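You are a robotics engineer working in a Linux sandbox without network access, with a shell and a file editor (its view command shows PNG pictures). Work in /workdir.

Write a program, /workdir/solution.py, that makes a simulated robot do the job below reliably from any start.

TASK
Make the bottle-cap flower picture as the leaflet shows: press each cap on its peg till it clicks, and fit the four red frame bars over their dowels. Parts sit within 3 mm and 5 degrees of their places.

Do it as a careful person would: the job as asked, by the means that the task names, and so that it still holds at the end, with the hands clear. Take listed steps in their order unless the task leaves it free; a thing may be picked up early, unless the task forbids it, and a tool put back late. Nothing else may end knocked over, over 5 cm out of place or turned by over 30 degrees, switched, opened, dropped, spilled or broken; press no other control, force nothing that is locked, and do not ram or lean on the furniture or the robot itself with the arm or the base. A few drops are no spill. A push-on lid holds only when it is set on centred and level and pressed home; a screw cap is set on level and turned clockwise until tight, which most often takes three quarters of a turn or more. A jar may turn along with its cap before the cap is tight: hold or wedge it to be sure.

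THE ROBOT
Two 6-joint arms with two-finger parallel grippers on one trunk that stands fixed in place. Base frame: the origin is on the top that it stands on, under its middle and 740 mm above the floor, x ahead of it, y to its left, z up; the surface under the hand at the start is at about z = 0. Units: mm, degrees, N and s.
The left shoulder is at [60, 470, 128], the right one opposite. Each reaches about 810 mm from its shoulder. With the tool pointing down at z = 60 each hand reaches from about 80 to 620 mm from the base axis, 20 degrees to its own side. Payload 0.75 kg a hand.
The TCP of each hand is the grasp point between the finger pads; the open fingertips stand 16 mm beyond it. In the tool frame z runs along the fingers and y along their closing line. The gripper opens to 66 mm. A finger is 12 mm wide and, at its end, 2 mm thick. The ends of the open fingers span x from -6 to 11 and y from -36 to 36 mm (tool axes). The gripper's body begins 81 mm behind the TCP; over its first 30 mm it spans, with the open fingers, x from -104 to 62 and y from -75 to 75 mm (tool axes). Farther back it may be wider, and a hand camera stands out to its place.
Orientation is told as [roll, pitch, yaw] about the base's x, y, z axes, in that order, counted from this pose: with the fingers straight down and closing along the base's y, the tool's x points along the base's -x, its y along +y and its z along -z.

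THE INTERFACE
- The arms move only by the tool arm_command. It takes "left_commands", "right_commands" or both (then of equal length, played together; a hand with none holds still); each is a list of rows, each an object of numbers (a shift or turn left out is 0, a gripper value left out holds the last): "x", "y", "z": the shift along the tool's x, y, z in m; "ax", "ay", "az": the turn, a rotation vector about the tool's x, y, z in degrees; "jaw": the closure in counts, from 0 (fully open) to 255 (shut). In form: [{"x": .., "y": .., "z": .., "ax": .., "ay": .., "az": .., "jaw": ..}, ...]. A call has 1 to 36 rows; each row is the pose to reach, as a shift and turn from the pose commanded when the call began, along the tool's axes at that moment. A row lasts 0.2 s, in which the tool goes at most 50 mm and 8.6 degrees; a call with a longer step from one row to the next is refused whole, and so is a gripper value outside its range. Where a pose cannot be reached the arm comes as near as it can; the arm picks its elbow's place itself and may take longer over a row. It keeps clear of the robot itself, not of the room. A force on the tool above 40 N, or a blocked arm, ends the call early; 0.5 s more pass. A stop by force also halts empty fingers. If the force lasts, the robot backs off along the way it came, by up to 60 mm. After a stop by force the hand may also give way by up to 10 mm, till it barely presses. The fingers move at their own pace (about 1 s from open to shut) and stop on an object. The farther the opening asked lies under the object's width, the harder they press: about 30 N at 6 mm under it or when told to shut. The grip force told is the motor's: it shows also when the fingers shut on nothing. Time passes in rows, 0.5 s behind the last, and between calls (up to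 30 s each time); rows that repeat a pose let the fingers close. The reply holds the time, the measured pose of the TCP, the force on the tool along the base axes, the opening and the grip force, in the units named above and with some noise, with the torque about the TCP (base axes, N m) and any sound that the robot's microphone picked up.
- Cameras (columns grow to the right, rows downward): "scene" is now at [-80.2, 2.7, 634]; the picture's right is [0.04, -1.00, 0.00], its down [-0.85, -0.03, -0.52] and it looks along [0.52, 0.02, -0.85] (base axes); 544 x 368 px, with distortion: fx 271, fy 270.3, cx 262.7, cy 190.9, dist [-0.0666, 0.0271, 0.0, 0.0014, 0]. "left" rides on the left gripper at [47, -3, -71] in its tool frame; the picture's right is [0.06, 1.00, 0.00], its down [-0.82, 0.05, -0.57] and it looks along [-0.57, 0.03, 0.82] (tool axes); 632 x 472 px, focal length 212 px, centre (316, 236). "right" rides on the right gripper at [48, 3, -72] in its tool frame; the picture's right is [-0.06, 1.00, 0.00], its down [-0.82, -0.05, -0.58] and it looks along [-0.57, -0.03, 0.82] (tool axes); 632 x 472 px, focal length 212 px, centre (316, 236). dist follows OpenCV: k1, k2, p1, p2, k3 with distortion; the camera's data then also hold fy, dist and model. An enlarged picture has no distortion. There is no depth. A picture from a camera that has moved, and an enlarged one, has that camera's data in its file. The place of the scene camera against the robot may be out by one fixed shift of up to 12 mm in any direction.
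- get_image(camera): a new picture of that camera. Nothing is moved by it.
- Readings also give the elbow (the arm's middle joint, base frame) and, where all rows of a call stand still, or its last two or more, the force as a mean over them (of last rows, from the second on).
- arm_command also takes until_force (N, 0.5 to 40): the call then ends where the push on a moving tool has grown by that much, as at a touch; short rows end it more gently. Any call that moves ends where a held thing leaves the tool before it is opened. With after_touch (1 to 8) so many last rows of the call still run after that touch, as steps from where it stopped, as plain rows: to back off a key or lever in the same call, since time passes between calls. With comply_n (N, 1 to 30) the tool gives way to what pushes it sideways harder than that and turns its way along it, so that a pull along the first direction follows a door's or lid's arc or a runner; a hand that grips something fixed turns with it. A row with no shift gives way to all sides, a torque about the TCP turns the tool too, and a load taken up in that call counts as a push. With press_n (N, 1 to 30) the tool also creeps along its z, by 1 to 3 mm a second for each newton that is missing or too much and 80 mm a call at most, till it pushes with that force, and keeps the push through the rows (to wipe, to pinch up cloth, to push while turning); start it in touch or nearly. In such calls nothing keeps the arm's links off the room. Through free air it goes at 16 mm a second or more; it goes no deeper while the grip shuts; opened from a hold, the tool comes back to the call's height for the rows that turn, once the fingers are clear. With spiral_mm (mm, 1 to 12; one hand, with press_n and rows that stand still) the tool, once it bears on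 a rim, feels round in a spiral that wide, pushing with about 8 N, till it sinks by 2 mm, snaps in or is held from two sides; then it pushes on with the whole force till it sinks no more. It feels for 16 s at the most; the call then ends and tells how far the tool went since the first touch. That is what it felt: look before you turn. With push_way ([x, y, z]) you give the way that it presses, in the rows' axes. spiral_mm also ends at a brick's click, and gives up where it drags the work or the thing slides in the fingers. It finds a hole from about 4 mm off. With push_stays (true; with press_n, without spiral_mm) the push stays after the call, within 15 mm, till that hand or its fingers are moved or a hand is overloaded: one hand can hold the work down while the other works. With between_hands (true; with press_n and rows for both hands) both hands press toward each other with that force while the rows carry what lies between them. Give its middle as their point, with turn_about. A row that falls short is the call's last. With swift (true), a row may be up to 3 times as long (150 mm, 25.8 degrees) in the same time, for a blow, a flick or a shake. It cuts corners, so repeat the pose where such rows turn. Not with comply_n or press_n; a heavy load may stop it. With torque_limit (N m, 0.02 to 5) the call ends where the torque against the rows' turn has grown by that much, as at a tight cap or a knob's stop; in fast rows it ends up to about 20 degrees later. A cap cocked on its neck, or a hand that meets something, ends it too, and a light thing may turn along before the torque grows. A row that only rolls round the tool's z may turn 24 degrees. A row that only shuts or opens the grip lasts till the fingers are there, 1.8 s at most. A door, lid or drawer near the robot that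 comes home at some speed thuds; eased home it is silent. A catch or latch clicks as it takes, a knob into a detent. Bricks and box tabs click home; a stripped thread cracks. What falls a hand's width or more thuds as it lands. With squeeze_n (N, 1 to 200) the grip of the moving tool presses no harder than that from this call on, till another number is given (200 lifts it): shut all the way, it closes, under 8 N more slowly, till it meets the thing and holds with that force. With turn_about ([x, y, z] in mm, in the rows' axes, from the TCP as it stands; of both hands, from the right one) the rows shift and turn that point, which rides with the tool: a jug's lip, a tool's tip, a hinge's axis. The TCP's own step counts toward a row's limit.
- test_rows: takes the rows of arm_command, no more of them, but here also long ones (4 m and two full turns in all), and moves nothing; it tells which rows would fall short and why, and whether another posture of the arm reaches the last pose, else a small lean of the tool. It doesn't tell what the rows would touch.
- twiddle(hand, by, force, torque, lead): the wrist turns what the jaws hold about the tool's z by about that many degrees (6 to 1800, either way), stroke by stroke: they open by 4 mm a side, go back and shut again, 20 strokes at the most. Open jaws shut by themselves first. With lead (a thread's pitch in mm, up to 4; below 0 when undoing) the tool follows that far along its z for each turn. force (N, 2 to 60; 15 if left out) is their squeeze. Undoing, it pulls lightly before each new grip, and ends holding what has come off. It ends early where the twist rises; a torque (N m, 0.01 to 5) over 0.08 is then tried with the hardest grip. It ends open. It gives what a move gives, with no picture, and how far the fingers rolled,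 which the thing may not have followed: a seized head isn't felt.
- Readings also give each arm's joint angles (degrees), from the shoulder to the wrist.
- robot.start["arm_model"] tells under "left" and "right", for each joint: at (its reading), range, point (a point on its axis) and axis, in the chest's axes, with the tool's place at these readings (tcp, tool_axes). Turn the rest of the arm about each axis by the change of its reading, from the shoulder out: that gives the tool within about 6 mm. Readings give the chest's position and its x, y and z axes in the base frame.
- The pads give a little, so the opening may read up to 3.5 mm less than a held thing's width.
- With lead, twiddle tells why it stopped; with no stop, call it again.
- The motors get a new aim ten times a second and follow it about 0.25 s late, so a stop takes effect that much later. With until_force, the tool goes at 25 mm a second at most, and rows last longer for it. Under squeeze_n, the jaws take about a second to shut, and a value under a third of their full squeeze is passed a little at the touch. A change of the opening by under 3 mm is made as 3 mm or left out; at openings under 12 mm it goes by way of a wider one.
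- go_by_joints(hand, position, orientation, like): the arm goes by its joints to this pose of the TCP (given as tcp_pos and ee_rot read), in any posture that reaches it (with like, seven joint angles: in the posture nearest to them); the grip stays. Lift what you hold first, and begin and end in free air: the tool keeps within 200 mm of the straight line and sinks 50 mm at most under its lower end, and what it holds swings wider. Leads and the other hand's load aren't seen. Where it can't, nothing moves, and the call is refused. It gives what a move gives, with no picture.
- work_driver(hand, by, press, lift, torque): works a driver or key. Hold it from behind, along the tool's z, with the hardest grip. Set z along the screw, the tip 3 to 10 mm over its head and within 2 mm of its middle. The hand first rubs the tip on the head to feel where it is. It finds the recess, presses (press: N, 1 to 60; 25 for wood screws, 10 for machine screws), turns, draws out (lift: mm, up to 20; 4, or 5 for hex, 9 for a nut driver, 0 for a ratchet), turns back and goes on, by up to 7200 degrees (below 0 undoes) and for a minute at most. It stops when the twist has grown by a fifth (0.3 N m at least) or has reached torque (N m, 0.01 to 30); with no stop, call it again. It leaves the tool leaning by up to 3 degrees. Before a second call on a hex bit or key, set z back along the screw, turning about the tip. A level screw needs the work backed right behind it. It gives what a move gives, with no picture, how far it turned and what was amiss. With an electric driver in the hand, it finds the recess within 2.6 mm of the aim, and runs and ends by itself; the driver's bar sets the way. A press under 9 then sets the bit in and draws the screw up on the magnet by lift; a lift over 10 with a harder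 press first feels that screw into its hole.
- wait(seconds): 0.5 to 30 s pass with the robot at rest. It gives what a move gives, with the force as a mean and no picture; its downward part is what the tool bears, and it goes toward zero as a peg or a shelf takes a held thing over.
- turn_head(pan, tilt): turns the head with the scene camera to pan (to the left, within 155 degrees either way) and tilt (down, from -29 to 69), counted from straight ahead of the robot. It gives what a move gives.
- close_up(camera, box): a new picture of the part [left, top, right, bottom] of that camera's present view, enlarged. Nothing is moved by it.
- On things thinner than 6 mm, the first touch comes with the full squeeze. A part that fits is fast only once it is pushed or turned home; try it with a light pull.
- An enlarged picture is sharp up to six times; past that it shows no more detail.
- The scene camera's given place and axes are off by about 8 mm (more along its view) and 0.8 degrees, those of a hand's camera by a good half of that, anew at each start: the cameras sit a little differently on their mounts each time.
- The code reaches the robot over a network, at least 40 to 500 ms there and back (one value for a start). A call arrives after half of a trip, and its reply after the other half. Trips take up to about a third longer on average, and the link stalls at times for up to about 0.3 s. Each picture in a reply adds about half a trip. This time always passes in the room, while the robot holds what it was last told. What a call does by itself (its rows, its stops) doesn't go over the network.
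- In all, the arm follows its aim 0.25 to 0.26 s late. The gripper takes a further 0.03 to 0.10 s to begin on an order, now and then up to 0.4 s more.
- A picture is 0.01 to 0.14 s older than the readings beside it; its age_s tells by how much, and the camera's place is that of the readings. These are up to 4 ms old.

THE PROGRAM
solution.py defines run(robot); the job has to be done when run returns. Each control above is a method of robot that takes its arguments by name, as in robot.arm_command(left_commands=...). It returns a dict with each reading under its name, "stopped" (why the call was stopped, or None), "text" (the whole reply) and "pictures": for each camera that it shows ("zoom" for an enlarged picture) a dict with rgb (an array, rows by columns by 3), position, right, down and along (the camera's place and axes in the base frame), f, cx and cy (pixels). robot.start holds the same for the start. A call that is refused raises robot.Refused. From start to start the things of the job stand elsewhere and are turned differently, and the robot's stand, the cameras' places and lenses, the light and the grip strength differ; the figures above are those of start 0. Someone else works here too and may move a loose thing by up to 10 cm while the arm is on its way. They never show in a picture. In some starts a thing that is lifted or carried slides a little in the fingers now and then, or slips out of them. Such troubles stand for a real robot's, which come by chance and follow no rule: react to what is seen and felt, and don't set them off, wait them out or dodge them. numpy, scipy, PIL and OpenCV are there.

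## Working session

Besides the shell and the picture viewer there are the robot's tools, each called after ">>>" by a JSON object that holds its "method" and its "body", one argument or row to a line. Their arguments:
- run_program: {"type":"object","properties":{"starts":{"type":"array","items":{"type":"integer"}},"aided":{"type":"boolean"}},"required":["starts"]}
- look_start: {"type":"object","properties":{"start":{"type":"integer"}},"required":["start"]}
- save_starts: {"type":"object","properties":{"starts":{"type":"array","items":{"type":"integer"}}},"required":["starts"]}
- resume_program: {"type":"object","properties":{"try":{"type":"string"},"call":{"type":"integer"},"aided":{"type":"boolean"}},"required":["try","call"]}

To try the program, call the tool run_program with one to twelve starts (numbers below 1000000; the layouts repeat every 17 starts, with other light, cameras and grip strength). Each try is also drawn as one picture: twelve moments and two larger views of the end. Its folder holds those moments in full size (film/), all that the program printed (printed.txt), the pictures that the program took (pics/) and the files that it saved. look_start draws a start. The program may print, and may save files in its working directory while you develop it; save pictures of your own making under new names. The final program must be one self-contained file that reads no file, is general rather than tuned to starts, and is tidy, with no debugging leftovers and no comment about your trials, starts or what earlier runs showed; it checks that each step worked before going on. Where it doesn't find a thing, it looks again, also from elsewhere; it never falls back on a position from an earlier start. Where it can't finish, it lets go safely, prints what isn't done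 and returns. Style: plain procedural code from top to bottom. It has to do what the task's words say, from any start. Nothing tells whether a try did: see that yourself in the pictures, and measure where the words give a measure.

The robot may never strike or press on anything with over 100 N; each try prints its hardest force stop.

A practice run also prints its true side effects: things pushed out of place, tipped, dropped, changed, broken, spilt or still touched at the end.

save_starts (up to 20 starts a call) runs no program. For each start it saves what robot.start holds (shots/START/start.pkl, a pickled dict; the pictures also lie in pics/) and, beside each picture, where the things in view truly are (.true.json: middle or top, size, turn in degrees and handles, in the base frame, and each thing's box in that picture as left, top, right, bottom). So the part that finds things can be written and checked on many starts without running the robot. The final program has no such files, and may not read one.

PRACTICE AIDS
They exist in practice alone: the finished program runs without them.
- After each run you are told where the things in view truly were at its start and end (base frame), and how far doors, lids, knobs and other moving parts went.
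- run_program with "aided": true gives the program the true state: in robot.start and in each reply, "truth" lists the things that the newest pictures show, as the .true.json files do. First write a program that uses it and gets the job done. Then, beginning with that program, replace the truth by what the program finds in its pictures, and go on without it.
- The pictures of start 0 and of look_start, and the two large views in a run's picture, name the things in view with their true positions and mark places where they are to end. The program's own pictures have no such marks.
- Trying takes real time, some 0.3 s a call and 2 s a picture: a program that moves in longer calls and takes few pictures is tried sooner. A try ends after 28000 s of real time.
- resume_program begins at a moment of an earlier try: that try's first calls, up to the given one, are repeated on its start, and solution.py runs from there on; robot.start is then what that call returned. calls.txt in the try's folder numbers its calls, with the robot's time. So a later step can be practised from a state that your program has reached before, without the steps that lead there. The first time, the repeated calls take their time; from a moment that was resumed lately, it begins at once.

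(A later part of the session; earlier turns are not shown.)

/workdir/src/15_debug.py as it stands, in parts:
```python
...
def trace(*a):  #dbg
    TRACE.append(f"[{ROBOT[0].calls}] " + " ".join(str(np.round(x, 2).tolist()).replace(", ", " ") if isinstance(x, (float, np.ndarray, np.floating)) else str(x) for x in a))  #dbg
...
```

>>> {"method": "run_program", "body": {
  "starts": [4,5,6,8,10,11,12,13,14,15,16]
}}

```text
start 4: the program ran to its end; ended at 1280 s after 846 calls; force stops 3, the hardest at 45 N; side effects: none; picture: runs/014_start4/film.png
truly, at the start (base frame, mm): long frame bar middle [389.0, 203.0, 7.0], turned -1.0 degrees; long frame bar middle [366.0, -216.0, 7.0], turned 6.0 degrees; short frame bar middle [356.0, 249.0, 7.0], turned 1.0 degrees; short frame bar middle [231.0, -313.0, 7.0], turned 175.0 degrees; yellow bottle cap middle [199.0, -370.0, 7.0], turned 119.0 degrees; yellow bottle cap middle [337.0, 435.0, 7.0], turned 58.0 degrees; violet bottle cap middle [514.0, -380.0, 7.0], turned 44.0 degrees; violet bottle cap middle [455.0, 308.0, 7.0], turned 94.0 degrees; violet bottle cap middle [425.0, 463.0, 7.0], turned 93.0 degrees; violet bottle cap middle [370.0, -468.0, 7.0], turned 167.0 degrees; violet bottle cap middle [448.0, -450.0, 7.0], turned 6.0 degrees; white bottle cap middle [455.0, -298.0, 7.0], turned 8.0 degrees; white bottle cap middle [445.0, -514.0, 7.0], turned -117.0 degrees; white bottle cap middle [228.0, 305.0, 7.0], turned -63.0 degrees; white bottle cap middle [406.0, 380.0, 7.0], turned 132.0 degrees; white bottle cap middle [509.0, 286.0, 7.0], turned -1.0 degrees
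truly, at the end (base frame, mm): long frame bar middle [238.0, -16.0, 22.0], turned -90.0 degrees; long frame bar middle [450.0, -16.0, 22.0], turned 90.0 degrees; short frame bar middle [344.0, 135.0, 22.0], turned 0.0 degrees; short frame bar middle [344.0, -167.0, 22.0], turned 180.0 degrees; yellow bottle cap middle [378.0, -68.0, 22.0], turned -176.0 degrees; yellow bottle cap middle [374.0, 58.0, 22.0], turned 21.0 degrees; violet bottle cap middle [339.0, 75.0, 22.0], turned 40.0 degrees; violet bottle cap middle [391.0, 24.0, 22.0], turned 38.0 degrees; violet bottle cap middle [411.0, 65.0, 22.0], turned 64.0 degrees; violet bottle cap middle [347.0, 31.0, 22.0], turned -156.0 degrees; violet bottle cap middle [379.0, 96.0, 22.0], turned 58.0 degrees; white bottle cap middle [415.0, -75.0, 22.0], turned 7.0 degrees; white bottle cap middle [383.0, -106.0, 22.0], turned -49.0 degrees; white bottle cap middle [304.0, -8.0, 22.0], turned -81.0 degrees; white bottle cap middle [351.0, -41.0, 22.0], turned 84.0 degrees; white bottle cap middle [395.0, -35.0, 22.0], turned -79.0 degrees
374 the left arm was stopped: stopped in row 4 (left hand): the force on the tool passed its limit at 45 N (the readings are from after the stop); the commanded pose is now the measured one
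520 the right arm was stopped: stopped in row 3 (right hand): the force on the tool passed its limit at 40 N (the readings are from after the stop); the commanded pose is now the measured one
536 the right arm was stopped: stopped in row 1 (right hand): the force on the tool passed its limit at 40 N (the readings are from after the stop); the commanded pose is now the measured one
unfilled []
cpu 20

start 5: the program ran to its end; ended at 1049 s after 732 calls; force stops 8, the hardest at 60 N; side effects: none; picture: runs/014_start5/film.png
truly, at the start (base frame, mm): long frame bar middle [288.0, 192.0, 7.0], turned 7.0 degrees; long frame bar middle [329.0, -207.0, 7.0], turned -180.0 degrees; short frame bar middle [297.0, 274.0, 7.0], turned -16.0 degrees; short frame bar middle [393.0, -354.0, 7.0], turned -92.0 degrees; yellow bottle cap middle [234.0, -433.0, 7.0], turned -161.0 degrees; yellow bottle cap middle [382.0, 480.0, 7.0], turned 36.0 degrees; violet bottle cap middle [301.0, -329.0, 7.0], turned 123.0 degrees; violet bottle cap middle [453.0, 334.0, 7.0], turned 123.0 degrees; violet bottle cap middle [454.0, 277.0, 7.0], turned -38.0 degrees; violet bottle cap middle [497.0, -429.0, 7.0], turned -3.0 degrees; violet bottle cap middle [335.0, -393.0, 7.0], turned 62.0 degrees; white bottle cap middle [463.0, -300.0, 7.0], turned 178.0 degrees; white bottle cap middle [364.0, -535.0, 7.0], turned -27.0 degrees; white bottle cap middle [306.0, 392.0, 7.0], turned 173.0 degrees; white bottle cap middle [240.0, 353.0, 7.0], turned -86.0 degrees; white bottle cap middle [470.0, 386.0, 7.0], turned 96.0 degrees
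truly, at the end (base frame, mm): long frame bar middle [237.0, -15.0, 22.0], turned -90.0 degrees; long frame bar middle [449.0, -14.0, 22.0], turned -90.0 degrees; short frame bar middle [342.0, 137.0, 22.0], turned 0.0 degrees; short frame bar middle [343.0, -165.0, 22.0], turned 180.0 degrees; yellow bottle cap middle [234.0, -433.0, 7.0], turned -161.0 degrees; yellow bottle cap middle [373.0, 60.0, 22.0], turned -9.0 degrees; violet bottle cap middle [346.0, 32.0, 22.0], turned 129.0 degrees; violet bottle cap middle [410.0, 66.0, 22.0], turned 113.0 degrees; violet bottle cap middle [391.0, 26.0, 22.0], turned -89.0 degrees; violet bottle cap middle [378.0, 97.0, 22.0], turned 36.0 degrees; violet bottle cap middle [301.0, -126.0, 22.0], turned 93.0 degrees; white bottle cap middle [414.0, -73.0, 22.0], turned 179.0 degrees; white bottle cap middle [382.0, -104.0, 22.0], turned 123.0 degrees; white bottle cap middle [306.0, 392.0, 7.0], turned 173.0 degrees; white bottle cap middle [303.0, -6.0, 22.0], turned -111.0 degrees; white bottle cap middle [351.0, -39.0, 22.0], turned 54.0 degrees
92 the right arm was stopped: stopped in row 4 (right hand): the force on the tool passed its limit at 45 N (the readings are from after the stop); the commanded pose is now the measured one
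108 the right arm was stopped: stopped in row 4 (right hand): the force on the tool passed its limit at 42 N (the readings are from after the stop); the commanded pose is now the measured one
123 the right arm was stopped: stopped in row 4 (right hand): the force on the tool passed its limit at 40 N (the readings are from after the stop); the commanded pose is now the measured one
138 the right arm was stopped: stopped in row 4 (right hand): the force on the tool passed its limit at 46 N (the readings are from after the stop); the commanded pose is now the measured one
436 the left arm was stopped: stopped in row 3 (left hand): the force on the tool passed its limit at 60 N (the readings are from after the stop); the commanded pose is now the measured one
454 the left arm was stopped: stopped in row 4 (left hand): the force on the tool passed its limit at 51 N (the readings are from after the stop); the commanded pose is now the measured one
470 the left arm was stopped: stopped in row 4 (left hand): the force on the tool passed its limit at 46 N (the readings are from after the stop); the commanded pose is now the measured one
484 the left arm was stopped: stopped in row 4 (left hand): the force on the tool passed its limit at 52 N (the readings are from after the stop); the commanded pose is now the measured one
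unfilled [('yellow', 6), ('white', 11)]
cpu 24

start 6: the program ran to its end; ended at 1314 s after 808 calls; force stops 0; side effects: none; picture: runs/014_start6/film.png
truly, at the start (base frame, mm): long frame bar middle [356.0, 186.0, 7.0], turned 3.0 degrees; long frame bar middle [325.0, -227.0, 7.0], turned 8.0 degrees; short frame bar middle [386.0, 274.0, 7.0], turned -175.0 degrees; short frame bar middle [355.0, -292.0, 7.0], turned -1.0 degrees; yellow bottle cap middle [474.0, -375.0, 7.0], turned 111.0 degrees; yellow bottle cap middle [231.0, 462.0, 7.0], turned -101.0 degrees; violet bottle cap middle [201.0, -480.0, 7.0], turned 150.0 degrees; violet bottle cap middle [454.0, 449.0, 7.0], turned -169.0 degrees; violet bottle cap middle [498.0, 93.0, 7.0], turned -54.0 degrees; violet bottle cap middle [101.0, -314.0, 7.0], turned -39.0 degrees; violet bottle cap middle [264.0, -357.0, 7.0], turned -19.0 degrees; white bottle cap middle [561.0, -388.0, 7.0], turned -106.0 degrees; white bottle cap middle [527.0, -321.0, 7.0], turned 160.0 degrees; white bottle cap middle [438.0, 349.0, 7.0], turned -51.0 degrees; white bottle cap middle [382.0, 329.0, 7.0], turned 136.0 degrees; white bottle cap middle [369.0, 438.0, 7.0], turned 133.0 degrees
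truly, at the end (base frame, mm): long frame bar middle [237.0, -14.0, 22.0], turned -90.0 degrees; long frame bar middle [449.0, -15.0, 22.0], turned 90.0 degrees; short frame bar middle [343.0, 136.0, 22.0], turned 180.0 degrees; short frame bar middle [342.0, -166.0, 22.0], turned 0.0 degrees; yellow bottle cap middle [377.0, -67.0, 22.0], turned 162.0 degrees; yellow bottle cap middle [373.0, 59.0, 22.0], turned 167.0 degrees; violet bottle cap middle [201.0, -480.0, 7.0], turned 150.0 degrees; violet bottle cap middle [411.0, 65.0, 22.0], turned 172.0 degrees; violet bottle cap middle [391.0, 25.0, 22.0], turned -38.0 degrees; violet bottle cap middle [300.0, -127.0, 22.0], turned -53.0 degrees; violet bottle cap middle [339.0, 76.0, 22.0], turned 40.0 degrees; white bottle cap middle [414.0, -74.0, 22.0], turned -97.0 degrees; white bottle cap middle [382.0, -105.0, 22.0], turned -121.0 degrees; white bottle cap middle [303.0, -7.0, 22.0], turned -99.0 degrees; white bottle cap middle [395.0, -34.0, 22.0], turned 62.0 degrees; white bottle cap middle [342.0, -84.0, 22.0], turned 101.0 degrees
87 the yellow part is not where it lay
274 the fingers could not get down round the violet part
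289 the fingers could not get down round the violet part
304 the fingers could not get down round the violet part
319 the fingers could not get down round the violet part
unfilled [('violet', 5)]
cpu 23

start 8: the program ran to its end; ended at 1290 s after 798 calls; force stops 6, the hardest at 49 N; side effects: none; picture: runs/014_start8/film.png
truly, at the start (base frame, mm): long frame bar middle [375.0, 206.0, 7.0], turned -1.0 degrees; long frame bar middle [352.0, -213.0, 7.0], turned -5.0 degrees; short frame bar middle [366.0, 254.0, 7.0], turned -6.0 degrees; short frame bar middle [265.0, -288.0, 7.0], turned 175.0 degrees; yellow bottle cap middle [478.0, -313.0, 7.0], turned 88.0 degrees; yellow bottle cap middle [371.0, 434.0, 7.0], turned 6.0 degrees; violet bottle cap middle [599.0, -375.0, 7.0], turned 48.0 degrees; violet bottle cap middle [391.0, 322.0, 7.0], turned -20.0 degrees; violet bottle cap middle [503.0, 376.0, 7.0], turned 45.0 degrees; violet bottle cap middle [204.0, -490.0, 7.0], turned -153.0 degrees; violet bottle cap middle [398.0, -456.0, 7.0], turned -75.0 degrees; white bottle cap middle [143.0, -56.0, 7.0], turned -48.0 degrees; white bottle cap middle [311.0, -373.0, 7.0], turned 132.0 degrees; white bottle cap middle [494.0, 276.0, 7.0], turned -92.0 degrees; white bottle cap middle [317.0, 460.0, 7.0], turned -52.0 degrees; white bottle cap middle [308.0, 405.0, 7.0], turned 112.0 degrees
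truly, at the end (base frame, mm): long frame bar middle [237.0, -16.0, 22.0], turned -90.0 degrees; long frame bar middle [449.0, -15.0, 22.0], turned 90.0 degrees; short frame bar middle [343.0, 136.0, 22.0], turned 0.0 degrees; short frame bar middle [343.0, -167.0, 22.0], turned -180.0 degrees; yellow bottle cap middle [377.0, -67.0, 22.0], turned 120.0 degrees; yellow bottle cap middle [373.0, 59.0, 22.0], turned -38.0 degrees; violet bottle cap middle [338.0, 75.0, 22.0], turned 66.0 degrees; violet bottle cap middle [410.0, 65.0, 22.0], turned -22.0 degrees; violet bottle cap middle [391.0, 25.0, 22.0], turned 60.0 degrees; violet bottle cap middle [301.0, -128.0, 22.0], turned -102.0 degrees; violet bottle cap middle [346.0, 31.0, 22.0], turned -29.0 degrees; white bottle cap middle [382.0, -105.0, 22.0], turned -49.0 degrees; white bottle cap middle [415.0, -74.0, 22.0], turned 134.0 degrees; white bottle cap middle [343.0, -84.0, 22.0], turned -71.0 degrees; white bottle cap middle [317.0, 460.0, 7.0], turned -52.0 degrees; white bottle cap middle [303.0, -8.0, 22.0], turned 63.0 degrees
48 the yellow part is not where it lay
399 the left arm was stopped: stopped in row 4 (left hand): the force on the tool passed its limit at 42 N (the readings are from after the stop); the commanded pose is now the measured one
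448 the left arm was stopped: stopped in row 4 (left hand): the force on the tool passed its limit at 49 N (the readings are from after the stop); the commanded pose is now the measured one
462 the left arm was stopped: stopped in row 4 (left hand): the force on the tool passed its limit at 48 N (the readings are from after the stop); the commanded pose is now the measured one
477 the left arm was stopped: stopped in row 4 (left hand): the force on the tool passed its limit at 44 N (the readings are from after the stop); the commanded pose is now the measured one
491 the left arm was stopped: stopped in row 4 (left hand): the force on the tool passed its limit at 46 N (the readings are from after the stop); the commanded pose is now the measured one
543 the right arm was stopped: stopped in row 4 (right hand): the force on the tool passed its limit at 42 N (the readings are from after the stop); the commanded pose is now the measured one
unfilled [('white', 11)]
cpu 22

start 10: the program ran to its end; ended at 1104 s after 707 calls; force stops 0; side effects: none; picture: runs/014_start10/film.png
truly, at the start (base frame, mm): long frame bar middle [336.0, 191.0, 7.0], turned 5.0 degrees; long frame bar middle [374.0, -209.0, 7.0], turned 0.0 degrees; short frame bar middle [291.0, 448.0, 7.0], turned 173.0 degrees; short frame bar middle [207.0, -302.0, 7.0], turned -23.0 degrees; yellow bottle cap middle [583.0, -306.0, 7.0], turned -127.0 degrees; yellow bottle cap middle [513.0, 417.0, 7.0], turned 5.0 degrees; violet bottle cap middle [222.0, -400.0, 7.0], turned 152.0 degrees; violet bottle cap middle [216.0, 278.0, 7.0], turned 46.0 degrees; violet bottle cap middle [401.0, 305.0, 7.0], turned 95.0 degrees; violet bottle cap middle [467.0, -510.0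, 7.0], turned 143.0 degrees; violet bottle cap middle [318.0, -464.0, 7.0], turned -116.0 degrees; white bottle cap middle [384.0, -411.0, 7.0], turned -169.0 degrees; white bottle cap middle [512.0, -350.0, 7.0], turned -173.0 degrees; white bottle cap middle [444.0, 252.0, 7.0], turned 81.0 degrees; white bottle cap middle [328.0, 368.0, 7.0], turned -133.0 degrees; white bottle cap middle [258.0, 394.0, 7.0], turned 66.0 degrees
truly, at the end (base frame, mm): long frame bar middle [236.0, -15.0, 22.0], turned -90.0 degrees; long frame bar middle [448.0, -15.0, 22.0], turned 90.0 degrees; short frame bar middle [342.0, 137.0, 22.0], turned -180.0 degrees; short frame bar middle [342.0, -166.0, 22.0], turned 0.0 degrees; yellow bottle cap middle [376.0, -67.0, 22.0], turned -68.0 degrees; yellow bottle cap middle [372.0, 59.0, 22.0], turned -32.0 degrees; violet bottle cap middle [300.0, -127.0, 22.0], turned -168.0 degrees; violet bottle cap middle [390.0, 26.0, 22.0], turned 19.0 degrees; violet bottle cap middle [410.0, 66.0, 22.0], turned 84.0 degrees; violet bottle cap middle [346.0, 32.0, 22.0], turned -176.0 degrees; violet bottle cap middle [378.0, 97.0, 22.0], turned -30.0 degrees; white bottle cap middle [382.0, -104.0, 22.0], turned -112.0 degrees; white bottle cap middle [414.0, -73.0, 22.0], turned -167.0 degrees; white bottle cap middle [342.0, -83.0, 22.0], turned 88.0 degrees; white bottle cap middle [394.0, -33.0, 22.0], turned 160.0 degrees; white bottle cap middle [302.0, -7.0, 22.0], turned 33.0 degrees
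117 the violet part is not where it lay
unfilled []
cpu 18

start 11: the program ran to its end; ended at 1209 s after 839 calls; force stops 17, the hardest at 51 N; side effects: none; picture: runs/014_start11/film.png
truly, at the start (base frame, mm): long frame bar middle [315.0, 141.0, 7.0], turned -7.0 degrees; long frame bar middle [339.0, -283.0, 7.0], turned 1.0 degrees; short frame bar middle [286.0, 203.0, 7.0], turned -2.0 degrees; short frame bar middle [436.0, -547.0, 7.0], turned 30.0 degrees; yellow bottle cap middle [442.0, -421.0, 7.0], turned 176.0 degrees; yellow bottle cap middle [350.0, 387.0, 7.0], turned -1.0 degrees; violet bottle cap middle [244.0, -392.0, 7.0], turned 36.0 degrees; violet bottle cap middle [363.0, 264.0, 7.0], turned -146.0 degrees; violet bottle cap middle [249.0, 248.0, 7.0], turned 164.0 degrees; violet bottle cap middle [190.0, -420.0, 7.0], turned 2.0 degrees; violet bottle cap middle [477.0, -359.0, 7.0], turned -93.0 degrees; white bottle cap middle [177.0, -338.0, 7.0], turned 70.0 degrees; white bottle cap middle [451.0, -138.0, 7.0], turned -70.0 degrees; white bottle cap middle [223.0, 402.0, 7.0], turned -62.0 degrees; white bottle cap middle [161.0, 263.0, 7.0], turned -90.0 degrees; white bottle cap middle [333.0, 331.0, 7.0], turned -81.0 degrees
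truly, at the end (base frame, mm): long frame bar middle [188.0, -65.0, 22.0], turned -90.0 degrees; long frame bar middle [400.0, -64.0, 22.0], turned 90.0 degrees; short frame bar middle [294.0, 86.0, 22.0], turned 0.0 degrees; short frame bar middle [294.0, -216.0, 22.0], turned 0.0 degrees; yellow bottle cap middle [328.0, -117.0, 22.0], turned -143.0 degrees; yellow bottle cap middle [324.0, 9.0, 22.0], turned -66.0 degrees; violet bottle cap middle [252.0, -177.0, 22.0], turned 78.0 degrees; violet bottle cap middle [361.0, 16.0, 22.0], turned -140.0 degrees; violet bottle cap middle [289.0, 26.0, 22.0], turned -157.0 degrees; violet bottle cap middle [190.0, -420.0, 7.0], turned 2.0 degrees; violet bottle cap middle [329.0, 47.0, 22.0], turned -67.0 degrees; white bottle cap middle [333.0, -154.0, 22.0], turned 87.0 degrees; white bottle cap middle [365.0, -123.0, 22.0], turned -138.0 degrees; white bottle cap middle [223.0, 402.0, 7.0], turned -62.0 degrees; white bottle cap middle [254.0, -57.0, 22.0], turned -103.0 degrees; white bottle cap middle [294.0, -133.0, 22.0], turned -127.0 degrees
ped in row 4 (left hand): the force on the tool passed its limit at 48 N (the readings are from after the stop); the commanded pose is now the measured one
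398 the left arm was stopped: stopped in row 4 (left hand): the force on the tool passed its limit at 47 N (the readings are from after the stop); the commanded pose is now the measured one
417 the left arm was stopped: stopped in row 4 (left hand): the force on the tool passed its limit at 47 N (the readings are from after the stop); the commanded pose is now the measured one
474 the left arm was stopped: stopped in row 4 (left hand): the force on the tool passed its limit at 47 N (the readings are from after the stop); the commanded pose is now the measured one
489 the left arm was stopped: stopped in row 4 (left hand): the force on the tool passed its limit at 45 N (the readings are from after the stop); the commanded pose is now the measured one
505 the left arm was stopped: stopped in row 4 (left hand): the force on the tool passed its limit at 51 N (the readings are from after the stop); the commanded pose is now the measured one
519 the left arm was stopped: stopped in row 4 (left hand): the force on the tool passed its limit at 51 N (the readings are from after the stop); the commanded pose is now the measured one
534 the left arm was stopped: stopped in row 4 (left hand): the force on the tool passed its limit at 47 N (the readings are from after the stop); the commanded pose is now the measured one
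549 the left arm was stopped: stopped in row 4 (left hand): the force on the tool passed its limit at 46 N (the readings are from after the stop); the commanded pose is now the measured one
564 the left arm was stopped: stopped in row 4 (left hand): the force on the tool passed its limit at 44 N (the readings are from after the stop); the commanded pose is now the measured one
581 the left arm was stopped: stopped in row 4 (left hand): the force on the tool passed its limit at 48 N (the readings are from after the stop); the commanded pose is now the measured one
597 the left arm was stopped: stopped in row 4 (left hand): the force on the tool passed its limit at 42 N (the readings are from after the stop); the commanded pose is now the measured one
649 the right arm was stopped: stopped in row 4 (right hand): the force on the tool passed its limit at 43 N (the readings are from after the stop); the commanded pose is now the measured one
unfilled [('violet', 3), ('white', 10), ('white', 11)]
cpu 36

start 12: the program ran to its end; ended at 1116 s after 726 calls; force stops 1, the hardest at 44 N; side effects: none; picture: runs/014_start12/film.png
truly, at the start (base frame, mm): long frame bar middle [389.0, 203.0, 7.0], turned -1.0 degrees; long frame bar middle [358.0, -241.0, 7.0], turned 1.0 degrees; short frame bar middle [320.0, 298.0, 7.0], turned 3.0 degrees; short frame bar middle [386.0, -283.0, 7.0], turned 3.0 degrees; yellow bottle cap middle [653.0, -324.0, 7.0], turned -102.0 degrees; yellow bottle cap middle [361.0, 378.0, 7.0], turned 29.0 degrees; violet bottle cap middle [176.0, -330.0, 7.0], turned 84.0 degrees; violet bottle cap middle [306.0, 348.0, 7.0], turned 21.0 degrees; violet bottle cap middle [319.0, 453.0, 7.0], turned 71.0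 degrees; violet bottle cap middle [167.0, -122.0, 7.0], turned 65.0 degrees; violet bottle cap middle [442.0, -408.0, 7.0], turned 75.0 degrees; white bottle cap middle [546.0, -296.0, 7.0], turned -10.0 degrees; white bottle cap middle [562.0, -404.0, 7.0], turned 51.0 degrees; white bottle cap middle [477.0, 366.0, 7.0], turned -118.0 degrees; white bottle cap middle [254.0, 453.0, 7.0], turned 44.0 degrees; white bottle cap middle [504.0, 126.0, 7.0], turned 162.0 degrees
truly, at the end (base frame, mm): long frame bar middle [238.0, -15.0, 22.0], turned -90.0 degrees; long frame bar middle [450.0, -14.0, 22.0], turned 90.0 degrees; short frame bar middle [344.0, 137.0, 22.0], turned 0.0 degrees; short frame bar middle [344.0, -165.0, 22.0], turned 0.0 degrees; yellow bottle cap middle [653.0, -324.0, 7.0], turned -102.0 degrees; yellow bottle cap middle [374.0, 60.0, 22.0], turned -1.0 degrees; violet bottle cap middle [302.0, -126.0, 22.0], turned 90.0 degrees; violet bottle cap middle [392.0, 26.0, 22.0], turned -30.0 degrees; violet bottle cap middle [411.0, 67.0, 22.0], turned 48.0 degrees; violet bottle cap middle [339.0, 77.0, 22.0], turned 88.0 degrees; violet bottle cap middle [347.0, 33.0, 22.0], turned 117.0 degrees; white bottle cap middle [383.0, -104.0, 22.0], turned -8.0 degrees; white bottle cap middle [415.0, -73.0, 22.0], turned 64.0 degrees; white bottle cap middle [344.0, -83.0, 22.0], turned -163.0 degrees; white bottle cap middle [304.0, -6.0, 22.0], turned -15.0 degrees; white bottle cap middle [396.0, -32.0, 22.0], turned 84.0 degrees
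81 no loose yellow part is in sight
89 no loose yellow part is in sight
92 no loose yellow part is in sight
95 no loose yellow part is in sight
164 the violet part is not where it lay
478 the left arm was stopped: stopped in row 4 (left hand): the force on the tool passed its limit at 44 N (the readings are from after the stop); the commanded pose is now the measured one
unfilled [('yellow', 6)]
cpu 22

start 13: the program ran to its end; ended at 1468 s after 954 calls; force stops 2, the hardest at 43 N; side effects: none; picture: runs/014_start13/film.png
truly, at the start (base frame, mm): long frame bar middle [182.0, 243.0, 7.0], turned -1.0 degrees; long frame bar middle [303.0, -161.0, 7.0], turned 2.0 degrees; short frame bar middle [309.0, 335.0, 7.0], turned -13.0 degrees; short frame bar middle [355.0, -202.0, 7.0], turned 0.0 degrees; yellow bottle cap middle [60.0, -166.0, 7.0], turned -108.0 degrees; yellow bottle cap middle [199.0, 508.0, 7.0], turned 101.0 degrees; violet bottle cap middle [394.0, -371.0, 7.0], turned -141.0 degrees; violet bottle cap middle [453.0, 180.0, 7.0], turned -149.0 degrees; violet bottle cap middle [398.0, 451.0, 7.0], turned 6.0 degrees; violet bottle cap middle [180.0, -278.0, 7.0], turned -102.0 degrees; violet bottle cap middle [451.0, -361.0, 7.0], turned 106.0 degrees; white bottle cap middle [441.0, -25.0, 7.0], turned 158.0 degrees; white bottle cap middle [251.0, -400.0, 7.0], turned 5.0 degrees; white bottle cap middle [450.0, 470.0, 7.0], turned 131.0 degrees; white bottle cap middle [293.0, 518.0, 7.0], turned -13.0 degrees; white bottle cap middle [208.0, 396.0, 7.0], turned 179.0 degrees
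truly, at the end (base frame, mm): long frame bar middle [395.0, 44.0, 22.0], turned -88.0 degrees; long frame bar middle [183.0, 37.0, 22.0], turned 92.0 degrees; short frame bar middle [283.0, 191.0, 22.0], turned 2.0 degrees; short frame bar middle [294.0, -111.0, 22.0], turned 2.0 degrees; yellow bottle cap middle [325.0, -11.0, 22.0], turned -117.0 degrees; yellow bottle cap middle [316.0, 115.0, 22.0], turned 68.0 degrees; violet bottle cap middle [291.0, 87.0, 22.0], turned -110.0 degrees; violet bottle cap middle [335.0, 82.0, 22.0], turned -133.0 degrees; violet bottle cap middle [353.0, 123.0, 22.0], turned -13.0 degrees; violet bottle cap middle [251.0, -73.0, 22.0], turned -101.0 degrees; violet bottle cap middle [282.0, 130.0, 22.0], turned 132.0 degrees; white bottle cap middle [331.0, -48.0, 22.0], turned -149.0 degrees; white bottle cap middle [362.0, -16.0, 22.0], turned 12.0 degrees; white bottle cap middle [249.0, 47.0, 22.0], turned 62.0 degrees; white bottle cap middle [297.0, 16.0, 22.0], turned -99.0 degrees; white bottle cap middle [341.0, 23.0, 22.0], turned 134.0 degrees
53 the left arm was stopped: stopped in row 4 (left hand): the force on the tool passed its limit at 43 N (the readings are from after the stop); the commanded pose is now the measured one
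403 the right arm was stopped: stopped in row 4 (right hand): the force on the tool passed its limit at 42 N (the readings are from after the stop); the commanded pose is now the measured one
unfilled []
cpu 20

start 14: the program ran to its end; ended at 996 s after 690 calls; force stops 4, the hardest at 45 N; side effects: none; picture: runs/014_start14/film.png
truly, at the start (base frame, mm): long frame bar middle [282.0, 194.0, 7.0], turned -2.0 degrees; long frame bar middle [359.0, -211.0, 7.0], turned 4.0 degrees; short frame bar middle [376.0, 236.0, 7.0], turned -1.0 degrees; short frame bar middle [285.0, -258.0, 7.0], turned -1.0 degrees; yellow bottle cap middle [387.0, -337.0, 7.0], turned -85.0 degrees; yellow bottle cap middle [408.0, 282.0, 7.0], turned 78.0 degrees; violet bottle cap middle [512.0, -37.0, 7.0], turned -112.0 degrees; violet bottle cap middle [339.0, 358.0, 7.0], turned 125.0 degrees; violet bottle cap middle [216.0, 258.0, 7.0], turned -108.0 degrees; violet bottle cap middle [516.0, -376.0, 7.0], turned 41.0 degrees; violet bottle cap middle [193.0, -351.0, 7.0], turned -84.0 degrees; white bottle cap middle [373.0, -506.0, 7.0], turned 13.0 degrees; white bottle cap middle [323.0, -380.0, 7.0], turned 101.0 degrees; white bottle cap middle [257.0, 429.0, 7.0], turned -115.0 degrees; white bottle cap middle [481.0, 362.0, 7.0], turned 128.0 degrees; white bottle cap middle [391.0, 479.0, 7.0], turned 177.0 degrees
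truly, at the end (base frame, mm): long frame bar middle [238.0, -15.0, 22.0], turned -90.0 degrees; long frame bar middle [450.0, -15.0, 22.0], turned 90.0 degrees; short frame bar middle [344.0, 137.0, 22.0], turned 0.0 degrees; short frame bar middle [344.0, -166.0, 22.0], turned 0.0 degrees; yellow bottle cap middle [378.0, -67.0, 22.0], turned -60.0 degrees; yellow bottle cap middle [374.0, 59.0, 22.0], turned 84.0 degrees; violet bottle cap middle [340.0, 76.0, 22.0], turned -149.0 degrees; violet bottle cap middle [411.0, 66.0, 22.0], turned 118.0 degrees; violet bottle cap middle [392.0, 25.0, 22.0], turned -149.0 degrees; violet bottle cap middle [347.0, 32.0, 22.0], turned 56.0 degrees; violet bottle cap middle [301.0, -127.0, 22.0], turned -66.0 degrees; white bottle cap middle [383.0, -105.0, 22.0], turned 88.0 degrees; white bottle cap middle [415.0, -74.0, 22.0], turned 102.0 degrees; white bottle cap middle [257.0, 429.0, 7.0], turned -115.0 degrees; white bottle cap middle [343.0, -84.0, 22.0], turned 116.0 degrees; white bottle cap middle [351.0, -40.0, 22.0], turned 112.0 degrees
117 the violet part is not where it lay
452 the left arm was stopped: stopped in row 4 (left hand): the force on the tool passed its limit at 42 N (the readings are from after the stop); the commanded pose is now the measured one
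469 the left arm was stopped: stopped in row 4 (left hand): the force on the tool passed its limit at 45 N (the readings are from after the stop); the commanded pose is now the measured one
485 the left arm was stopped: stopped in row 4 (left hand): the force on the tool passed its limit at 45 N (the readings are from after the stop); the commanded pose is now the measured one
501 the left arm was stopped: stopped in row 4 (left hand): the force on the tool passed its limit at 42 N (the readings are from after the stop); the commanded pose is now the measured one
unfilled [('white', 12)]
cpu 19

start 15: the program ran to its end; ended at 1187 s after 813 calls; force stops 0; side effects: none; picture: runs/014_start15/film.png
truly, at the start (base frame, mm): long frame bar middle [370.0, 243.0, 7.0], turned -1.0 degrees; long frame bar middle [336.0, -158.0, 7.0], turned 3.0 degrees; short frame bar middle [376.0, 330.0, 7.0], turned -10.0 degrees; short frame bar middle [409.0, -229.0, 7.0], turned 1.0 degrees; yellow bottle cap middle [187.0, -359.0, 7.0], turned -20.0 degrees; yellow bottle cap middle [511.0, 346.0, 7.0], turned -85.0 degrees; violet bottle cap middle [546.0, -263.0, 7.0], turned 59.0 degrees; violet bottle cap middle [423.0, 416.0, 7.0], turned -174.0 degrees; violet bottle cap middle [239.0, 333.0, 7.0], turned -156.0 degrees; violet bottle cap middle [178.0, 18.0, 7.0], turned -177.0 degrees; violet bottle cap middle [510.0, -76.0, 7.0], turned -148.0 degrees; white bottle cap middle [322.0, -293.0, 7.0], turned -26.0 degrees; white bottle cap middle [618.0, -217.0, 7.0], turned 145.0 degrees; white bottle cap middle [336.0, 495.0, 7.0], turned 43.0 degrees; white bottle cap middle [487.0, 457.0, 7.0], turned 133.0 degrees; white bottle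 cap middle [271.0, 499.0, 7.0], turned 130.0 degrees
truly, at the end (base frame, mm): long frame bar middle [450.0, 36.0, 22.0], turned -90.0 degrees; long frame bar middle [237.0, 35.0, 22.0], turned 90.0 degrees; short frame bar middle [343.0, 186.0, 22.0], turned 0.0 degrees; short frame bar middle [344.0, -115.0, 22.0], turned 0.0 degrees; yellow bottle cap middle [378.0, -16.0, 22.0], turned 24.0 degrees; yellow bottle cap middle [373.0, 110.0, 22.0], turned -44.0 degrees; violet bottle cap middle [302.0, -77.0, 22.0], turned 118.0 degrees; violet bottle cap middle [391.0, 76.0, 22.0], turned 120.0 degrees; violet bottle cap middle [411.0, 116.0, 22.0], turned -142.0 degrees; violet bottle cap middle [347.0, 82.0, 22.0], turned -94.0 degrees; violet bottle cap middle [378.0, 147.0, 22.0], turned -131.0 degrees; white bottle cap middle [415.0, -23.0, 22.0], turned -34.0 degrees; white bottle cap middle [303.0, 43.0, 22.0], turned 160.0 degrees; white bottle cap middle [383.0, -54.0, 22.0], turned -8.0 degrees; white bottle cap middle [344.0, -33.0, 22.0], turned 112.0 degrees; white bottle cap middle [351.0, 11.0, 22.0], turned 66.0 degrees
unfilled []
cpu 18

start 16: the program ran to its end; ended at 1369 s after 743 calls; force stops 5, the hardest at 43 N; side effects: none; picture: runs/014_start16/film.png
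truly, at the start (base frame, mm): long frame bar middle [382.0, 192.0, 7.0], turned 2.0 degrees; long frame bar middle [393.0, -261.0, 7.0], turned -3.0 degrees; short frame bar middle [322.0, 248.0, 7.0], turned 176.0 degrees; short frame bar middle [286.0, -442.0, 7.0], turned -86.0 degrees; yellow bottle cap middle [419.0, -363.0, 7.0], turned -73.0 degrees; yellow bottle cap middle [219.0, 310.0, 7.0], turned 118.0 degrees; violet bottle cap middle [498.0, 3.0, 7.0], turned 2.0 degrees; violet bottle cap middle [434.0, 499.0, 7.0], turned 46.0 degrees; violet bottle cap middle [261.0, 370.0, 7.0], turned 128.0 degrees; violet bottle cap middle [177.0, -136.0, 7.0], turned -82.0 degrees; violet bottle cap middle [502.0, -157.0, 7.0], turned -56.0 degrees; white bottle cap middle [365.0, -325.0, 7.0], turned 102.0 degrees; white bottle cap middle [468.0, -417.0, 7.0], turned -124.0 degrees; white bottle cap middle [476.0, 271.0, 7.0], turned -37.0 degrees; white bottle cap middle [374.0, 380.0, 7.0], turned -114.0 degrees; white bottle cap middle [244.0, 431.0, 7.0], turned -60.0 degrees
truly, at the end (base frame, mm): long frame bar middle [238.0, -16.0, 22.0], turned -90.0 degrees; long frame bar middle [450.0, -15.0, 22.0], turned 90.0 degrees; short frame bar middle [344.0, 136.0, 22.0], turned -180.0 degrees; short frame bar middle [344.0, -166.0, 22.0], turned -180.0 degrees; yellow bottle cap middle [379.0, -67.0, 22.0], turned -35.0 degrees; yellow bottle cap middle [374.0, 59.0, 22.0], turned 120.0 degrees; violet bottle cap middle [379.0, 97.0, 22.0], turned -20.0 degrees; violet bottle cap middle [412.0, 66.0, 22.0], turned 14.0 degrees; violet bottle cap middle [392.0, 25.0, 22.0], turned 89.0 degrees; violet bottle cap middle [340.0, 76.0, 22.0], turned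 -62.0 degrees; violet bottle cap middle [303.0, -127.0, 22.0], turned -88.0 degrees; white bottle cap middle [384.0, -105.0, 22.0], turned 153.0 degrees; white bottle cap middle [416.0, -74.0, 22.0], turned -104.0 degrees; white bottle cap middle [396.0, -33.0, 22.0], turned -100.0 degrees; white bottle cap middle [352.0, -40.0, 22.0], turned -157.0 degrees; white bottle cap middle [244.0, 431.0, 7.0], turned -60.0 degrees
160 the left arm was stopped: stopped in row 4 (left hand): the force on the tool passed its limit at 43 N (the readings are from after the stop); the commanded pose is now the measured one
462 the left arm was stopped: stopped in row 4 (left hand): the force on the tool passed its limit at 41 N (the readings are from after the stop); the commanded pose is now the measured one
477 the left arm was stopped: stopped in row 4 (left hand): the force on the tool passed its limit at 40 N (the readings are from after the stop); the commanded pose is now the measured one
491 the left arm was stopped: stopped in row 4 (left hand): the force on the tool passed its limit at 40 N (the readings are from after the stop); the commanded pose is now the measured one
509 the left arm was stopped: stopped in row 4 (left hand): the force on the tool passed its limit at 41 N (the readings are from after the stop); the commanded pose is now the measured one
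563 the long part is not where it lay
unfilled [('white', 12)]
cpu 21
```

```bash
cd /workdir; for s in 5 8 11 14 16; do echo == $s; grep -B4 SETBACK runs/014_start$s/trace.txt | cut -c1-150 | head -12; done; echo; grep -h " table " runs/014_start*/trace.txt | awk '{gsub(/\]/,"",$8); printf "%s/%s ", $4,$8}'
```

```text
== 5
[81] PLAN yellow 6 4.2 4.2
[81]  direct right [239.23 -427.79 0.0 0.0 0.0 6.1] [3.0 0.0 19.0 0.0 180.01 0.0] [380.56 -61.99 15.0 0.0 0.0 48.48]
[84] locate yellow [1.0] [-1.17 1.21 0.01 0.0 0.0 -0.0]
[90] locate yellow [1.0] [0.12 -0.13 0.01 0.0 0.0 0.0]
[92] SETBACK the right arm was stopped: stopped in row 4 (right hand): the force on the tool passed its limit at 45 N (the readings are from after the
[100] PLAN yellow 6 4.2 4.2
[100]  direct right [239.21 -427.73 0.0 0.0 0.0 6.92] [3.0 0.0 19.0 0.0 180.01 0.0] [379.94 -61.7 15.0 0.0 0.0 48.42]
[102] locate yellow [1.0] [-0.94 1.01 0.01 0.0 0.0 -0.0]
[106] locate yellow [1.0] [0.01 -0.14 0.01 0.0 0.0 -0.0]
[108] SETBACK the right arm was stopped: stopped in row 4 (right hand): the force on the tool passed its limit at 42 N (the readings are from after th
[116] PLAN yellow 6 4.2 4.2
[116]  direct right [239.17 -427.75 0.0 0.0 0.0 8.72] [3.0 0.0 19.0 0.0 180.01 0.0] [379.95 -61.71 15.0 0.0 0.0 48.42]
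== 8
[45] right 6 0.47 [0.0 -0.16 -0.13 2.18 -2.69 -0.48] [-27.2 -0.58 -0.8 0.01 0.0 -0.43]
[46] PLAN yellow 0 4.2 4.2
[46]  direct left [348.83 435.09 0.0 0.0 0.0 -4.47] [3.0 0.0 19.0 0.0 180.01 0.0] [352.41 61.04 15.0 0.0 0.0 -47.86]
[48] locate yellow [0.0] [-0.0 -0.0 -0.0 -0.0 0.0 0.0]
[48] SETBACK the yellow part is not where it lay
--
[392] PLAN white 10 3.29 3.29
[392]  direct left [295.42 461.48 0.0 0.0 0.0 2.45] [0.18 0.0 20.15 0.0 170.01 0.0] [330.3 -37.75 15.0 0.0 0.0 -59.74]
[394] locate white [1.0] [0.36 0.64 0.01 -0.0 0.0 0.0]
[397] locate white [1.0] [-0.18 0.2 0.01 0.0 -0.0 -0.0]
[399] SETBACK the left arm was stopped: stopped in row 4 (left hand): the force on the tool passed its limit at 42 N (the readings are from after the 
--
== 11
[166] PLAN violet 3 2.32 2.32
[166]  direct right [245.33 -396.65 0.0 0.0 0.0 18.11] [3.0 0.0 19.0 0.0 180.01 0.0] [295.67 -21.62 15.0 0.0 0.0 36.74]
[168] locate violet [0.99] [0.67 1.25 0.01 -0.0 0.0 0.0]
[172] locate violet [1.0] [-0.35 -0.86 0.0 0.0 0.0 -0.0]
[174] SETBACK the right arm was stopped: stopped in row 4 (right hand): the force on the tool passed its limit at 43 N (the readings are from after th
[182] PLAN violet 3 2.32 2.32
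[182]  direct right [245.26 -396.67 0.0 0.0 0.0 18.92] [3.0 0.0 19.0 0.0 180.01 0.0] [294.89 -22.4 15.0 0.0 0.0 36.6]
[184] locate violet [0.97] [0.48 0.94 0.01 -0.0 0.0 -0.0]
[187] locate violet [0.99] [-0.08 -0.69 0.01 0.0 0.0 -0.0]
[189] SETBACK the right arm was stopped: stopped in row 4 (right hand): the force on the tool passed its limit at 43 N (the readings are from after th
[197] PLAN violet 3 2.32 2.32
[197]  direct right [245.25 -396.66 0.0 0.0 0.0 19.3] [3.0 0.0 19.0 0.0 180.01 0.0] [294.79 -22.32 15.0 0.0 0.0 36.61]
== 14
[110]   press 12 [-0.77 0.06 -0.2] [-2.1 -2.8 14.2] heard: snap
[114] PLAN violet 1 2.24 2.24
[114]  direct left [221.34 268.8 0.0 0.0 0.0 -55.19] [3.0 0.0 19.0 0.0 180.01 0.0] [416.88 76.41 15.0 0.0 0.0 -24.08]
[117] locate violet [0.0] [-0.0 0.0 0.0 -0.0 -0.0 0.0]
[117] SETBACK the violet part is not where it lay
--
[445] PLAN white 12 2.0 2.0
[445]  direct left [262.98 439.61 0.0 0.0 0.0 -15.68] [3.0 0.0 19.0 0.0 180.01 0.0] [307.53 3.62 15.0 0.0 0.0 -60.21]
[447] locate white [1.0] [-4.87 0.74 -0.0 0.0 -0.0 -0.0]
[449] locate white [1.0] [-0.14 -0.98 -0.01 0.0 -0.0 0.0]
[452] SETBACK the left arm was stopped: stopped in row 4 (left hand): the force on the tool passed its limit at 42 N (the readings are from after the 
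[460] PLAN white 12 2.01 2.01
== 16
[154] PLAN violet 2 3.53 3.53
[154]  direct left [258.31 363.0 0.0 0.0 0.0 -31.83] [0.18 0.0 20.15 0.0 170.01 0.0] [392.17 19.58 15.0 0.0 0.0 -71.58]
[156] locate violet [0.99] [-0.15 0.15 0.0 0.0 0.0 -0.0]
[158] locate violet [1.0] [-0.11 0.12 0.01 0.0 -0.0 -0.0]
[160] SETBACK the left arm was stopped: stopped in row 4 (left hand): the force on the tool passed its limit at 43 N (the readings are from after the 
--
[453] PLAN white 12 2.01 2.01
[453]  direct left [241.14 424.08 0.0 0.0 0.0 -6.47] [3.0 0.0 19.0 0.0 180.01 0.0] [304.74 -13.81 15.0 0.0 0.0 -59.55]
[455] locate white [1.0] [-0.01 -0.29 0.01 0.0 0.0 -0.0]
[460] locate white [1.0] [-0.59 0.19 -0.0 -0.0 0.0 0.0]
[462] SETBACK the left arm was stopped: stopped in row 4 (left hand): the force on the tool passed its limit at 41 N (the readings are from after the 
[470] PLAN white 12 2.0 2.0

0.79/14.9 -1.62/11.5 0.19/14.7 -0.22/33.1 -2.06/19.3 -0.63/14.0 -0.92/27.5 -1.38/6.7 -1.78/15.6 0.63/17.2 0.1/15.8 -0.02/36.3 -0.56/37.5 -1.39/32.5 -0.24/13.2 -0.07/14.4 -0.52/37.7 -0.99/25.5 0.61/26.2 2.86/16.0 0.49/16.8 1.06/31.7 -0.08/23.3 2.93/16.0 2.43/9.5 -0.48/29.5 1.29/28.7 -0.09/35.4 0.16/37.3 1.27/17.0 0.24/12.7 -0.12/18.0 3.06/14.7 0.19/21.3 0.3/28.0 0.36/30.6 -0.84/16.2 -0.01/10.2 -0.4/22.9 -0.74/10.1 -0.29/11.9 1.0/19.5 0.62/14.5 0.86/11.6 0.06/37.5 -0.85/34.0 -0.26/17.7 0.21/12.7 0.06/23.5 -0.7/16.9 -0.08/39.5 -0.05/23.7 0.42/17.5 0.36/10.0 -0.29/32.6 0.05/22.1 0.43/26.5 -0.19/37.2 -0.03/3.0 0.23/26.4 0.28/18.4 -0.14/28.1 0.68/15.1 -0.2/36.1 -0.02/18.4 -0.26/5.4 0.24/17.7 -0.33/14.3 -2.94/18.1 1.34/22.8 -2.6/27.3 -1.66/25.0 2.65/13.3 2.38/6.9 3.23/8.5 0.88/27.7 1.35/23.5 -3.48/17.8 -3.42/24.8 -1.52/24.6 -0.48/36.1 0.82/16.9 -1.11/17.0 -2.4/16.2 0.39/19.1 -1.09/6.1 -0.66/32.7 -0.95/33.3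 -1.17/13.2 0.57/9.7 -0.68/29.6 0.96/12.4 1.31/7.3 -0.08/27.1 -0.76/29.8 -1.24/13.4 -1.15/28.0 -1.14/33.0 1.12/8.1 0.34/10.8 -0.39/16.1 0.04/9.8 -0.9/20.0 -0.01/13.9 -0.35/34.3 -0.96/16.2 0.58/14.8 -0.26/34.5 -0.87/16.3 -0.41/8.0 1.23/11.0 -1.1/17.7 -0.57/22.1 1.23/25.8 0.56/23.5 1.16/19.3 -0.27/2.6 0.15/22.0 0.54/13.8 0.29/18.9 -1.24/29.2 0.69/29.4 -0.18/35.4 1.02/20.9 1.09/20.0 -0.22/24.9 0.63/12.3 0.36/15.7 0.01/7.1 -0.36/12.8 1.88/13.7 1.31/26.6 1.31/13.3 0.25/28.8 -0.77/36.0 -0.55/35.8 0.72/17.0 0.41/9.4 0.32/13.7 -0.32/33.1 0.04/21.2 0.24/16.3 0.53/14.3 0.64/31.7 1.59/27.3 1.83/16.4 1.09/14.6 0.21/18.3 0.73/12.0 0.6/11.7 -0.24/33.2 0.78/20.9 0.68/20.1 0.18/18.0 -0.09/22.5 0.95/19.9 -1.41/32.5 -0.55/19.8 -1.06/11.5 0.07/9.2 -0.18/24.1 -0.54/35.5 11.08/3.0 10.92/2.7 10.58/4.0 10.96/2.5 0.48/8.7 0.48/12.5 -0.28/19.5 -1.37/26.1 -0.84/23.9 -0.94/12.7 -1.27/26.1 0.43/18.8 -0.69/8.9 -0.91/16.3 -0.15/31.9 0.04/16.6 0.51/16.5 0.12/16.1 0.35/8.6 0.8/29.3 1.83/15.3 1.34/24.2 0.13/28.9 -0.32/12.9 1.15/15.1 -0.18/32.9 -0.18/27.1 -0.02/37.3 0.45/11.7 0.03/15.8 0.01/17.8 -0.12/24.7 
```

```bash
cd /workdir && cat > dev/snaps.py <<'E'
import sys,re,numpy as np
for r in sys.argv[1:]:
    T=open(f'/workdir/runs/{r}/trace.txt').read()
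    out=[]
    for b in re.split(r'(?=\[\d+\] PLAN)',T):
        m=re.search(r'press (\d+) \[(\S+) (\S+) (\S+)\].*snap',b)
        if not m: continue
        t=re.search(r'table \w+ (\S+)',b); a=re.search(r'direct (\w)',b); bo=re.findall(r'board \S+ \d+ \[\S+ \S+ (\S+)',b)
        out.append(f"{a.group(1)}{float(t.group(1)) if t else 0:+.1f}/{float(bo[-1]):+.1f}/{float(m.group(4)):+.1f}" + '*'*(b.count('settled')-1))
    print(r[4:],' '.join(out))
E
python3 dev/snaps.py $(cd runs; ls -d 014_*); grep -A8 "PLAN violet 5" runs/014_start6/trace.txt | head -9 | cut -c1-150
```

```text
start10 l+0.8/-0.2/+0.9 r-1.6/-0.1/+0.0 l+0.2/-0.4/+0.7 l-0.2/-0.1/+0.7 r-2.1/+0.1/-0.1 r-0.6/+0.4/+0.4 r-0.9/+0.2/-0.1 r-1.4/-0.5/+0.5 r-1.8/-0.5/-0.4 l+0.6/-0.3/+1.1 l+0.1/-0.2/+0.9 l-0.0/-0.1/+0.8 l-0.6/-0.2/+0.1 r-1.4/-0.2/-0.6
start11 l+0.6/+0.0/+0.6 r+2.9/+0.6/+0.8 l+0.5/+0.2/+0.2 r+1.1/+0.8/-0.4 l-0.1/-0.1/+0.0* r+2.9/-0.0/+0.2 r+2.4/+0.9/+0.6 r-0.5/+0.7/+0.7 l+1.3/-0.2/+0.8 l-0.1/-0.4/+0.7 r+0.2/-0.2/+0.2
start12 l+0.2/+0.0/+0.1 l+0.3/+0.1/+0.3 l+0.4/+0.2/+0.5 r-0.8/+0.0/-0.0 l-0.0/-0.1/+0.8 r-0.4/-0.0/+2.8*** r-0.7/-0.3/-0.1 r-0.3/-0.5/+0.7 l+1.0/-0.3/+0.6 l+0.6/-0.2/+0.7 l+0.9/+0.3/+0.0 l+0.1/-0.3/+0.9 r-0.8/-0.2/-0.2
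start13 l-0.1/-0.3/+0.3 r-0.1/-0.8/+0.2* l+0.4/-0.1/+0.2 l+0.4/-0.3/+0.6 r-0.3/-0.3/-0.0 r+0.1/-0.4/+0.4 r+0.4/-0.3/+0.8 r-0.2/-0.6/+0.1 r-0.0/-0.2/+0.7 l+0.2/-0.2/+0.7 l+0.3/-0.1/+0.3 l-0.1/-0.3/+0.7 l+0.7/-0.2/+0.5 r-0.2/-0.3/+0.0
start14 l-2.9/-0.9/-1.0 r+1.3/+0.5/-0.2 l-2.6/-1.5/-0.2 l-1.7/-0.9/-0.7 r+2.6/-0.4/+1.3 r+2.4/-0.9/+0.7 r+3.2/-0.4/+0.1 r+0.9/+0.8/+0.7 r+1.4/+0.6/+0.2 l-3.5/+1.2/-0.2 l-3.4/+0.1/-0.1 l-1.5/-1.1/+0.2 r-0.5/-0.1/-0.1
start15 l-1.1/-0.3/+0.2 r-0.7/+0.0/-0.1 l-0.9/-0.6/+1.9 l-1.2/-0.3/+0.1 l+0.6/-0.5/+0.1 l+1.0/-0.3/+0.7 r+1.3/+0.2/+0.7 r-0.1/-0.0/+0.5 l-0.8/-0.0/+0.4 l-1.2/+0.2/+0.2 l-1.1/-0.3/-0.1* l-1.1/-0.3/-0.3 r+1.1/-0.1/+0.1 r+0.3/-0.2/+0.1
start16 l-0.3/+0.1/+0.3 r-1.0/-0.1/+0.1 l+0.6/+0.1/+0.2 l-0.3/+0.3/+0.1 r-0.9/+0.4/+0.0 l-0.4/+0.3/+0.6 l+1.2/+0.3/+0.5 r-1.1/-0.2/+0.2 r-0.6/-0.3/+0.3 l+1.2/-0.4/+0.0 l+0.6/-0.2/+0.5 l+1.2/+0.3/+0.4 r-0.3/-0.0/+0.0
start4 l+0.7/+0.1/+0.4 r-0.2/+0.2/+0.2 l+1.0/+0.1/+0.5 l+1.1/-0.1/+0.6 r-0.2/+0.1/+0.6 r+0.6/+0.5/+0.8* r+0.4/+0.5/+0.5 r+0.0/+0.1/-0.1 r-0.4/+0.1/-0.6 l+1.9/-0.3/+1.1 l+1.3/-0.1/+0.3 l+1.3/+0.1/+0.7 l+0.2/-0.5/+0.1 r-0.6/-0.1/-0.4
start5 l+0.0/+0.1/+0.2 l+0.2/+0.1/+0.2 l+0.5/+0.4/+0.3 r+0.6/-0.1/+0.7 r+1.6/-0.4/+0.7 r+1.8/+0.3/+0.5 r+1.1/+0.5/+0.7 r+0.2/+0.6/+0.4 l+0.7/-0.1/+0.4 l+0.6/-0.2/+0.6 l-0.2/-0.3/+0.8 r+0.8/+0.3/+0.6
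start6 l-1.4/-0.3/+0.4 r-0.6/+0.1/+0.2 l-1.1/-0.5/-0.6 l+0.1/-0.2/-0.1 r-0.2/-0.0/+0.8 r-0.5/+0.3/+0.1 r+0.5/+0.1/+0.0 r+0.5/+0.1/+0.5 l-0.3/+0.2/+0.9 l-1.4/-0.4/+0.0 l-0.8/-0.2/+0.0 l-0.9/-0.3/+0.3 r-1.3/-0.3/+0.1
start8 l+0.0/-0.1/-0.4 r+0.5/+0.1/+0.3 l+0.1/-0.1/-0.2 l+0.3/+0.0/-0.3 r+0.8/-0.2/+0.7 r+1.8/+0.0/+0.6 r+1.3/+0.1/+0.1 r+0.1/+0.1/+0.5 r-0.3/+0.1/+0.3 l+1.1/-0.3/+0.2 l-0.2/-0.4/+0.2 l-0.2/-0.4/-0.3 r-0.0/-0.0/+0.2
[266] PLAN violet 5 9.05 9.05
[266]  direct right [119.73 -314.72 0.0 0.0 0.0 169.27] [-5.4 0.0 20.86 0.0 150.01 0.0] [400.21 95.93 15.0 0.0 0.0 47.96]
[269] locate violet [1.0] [0.4 0.42 -0.0 0.0 -0.0 0.0]
[273] locate violet [0.96] [-0.19 0.22 -0.02 -0.0 0.0 -0.0]
[274] table True 11.08 -0.02 [-0.1 0.7 3.0]
[274] SETBACK the fingers could not get down round the violet part
[283] PLAN violet 5 9.05 9.05
[283]  direct right [119.76 -314.81 0.0 0.0 0.0 169.27] [-5.4 0.0 20.86 0.0 150.01 0.0] [399.18 95.41 15.0 0.0 0.0 47.89]
[286] locate violet [0.97] [0.24 0.2 -0.01 0.0 0.0 -0.0]
```

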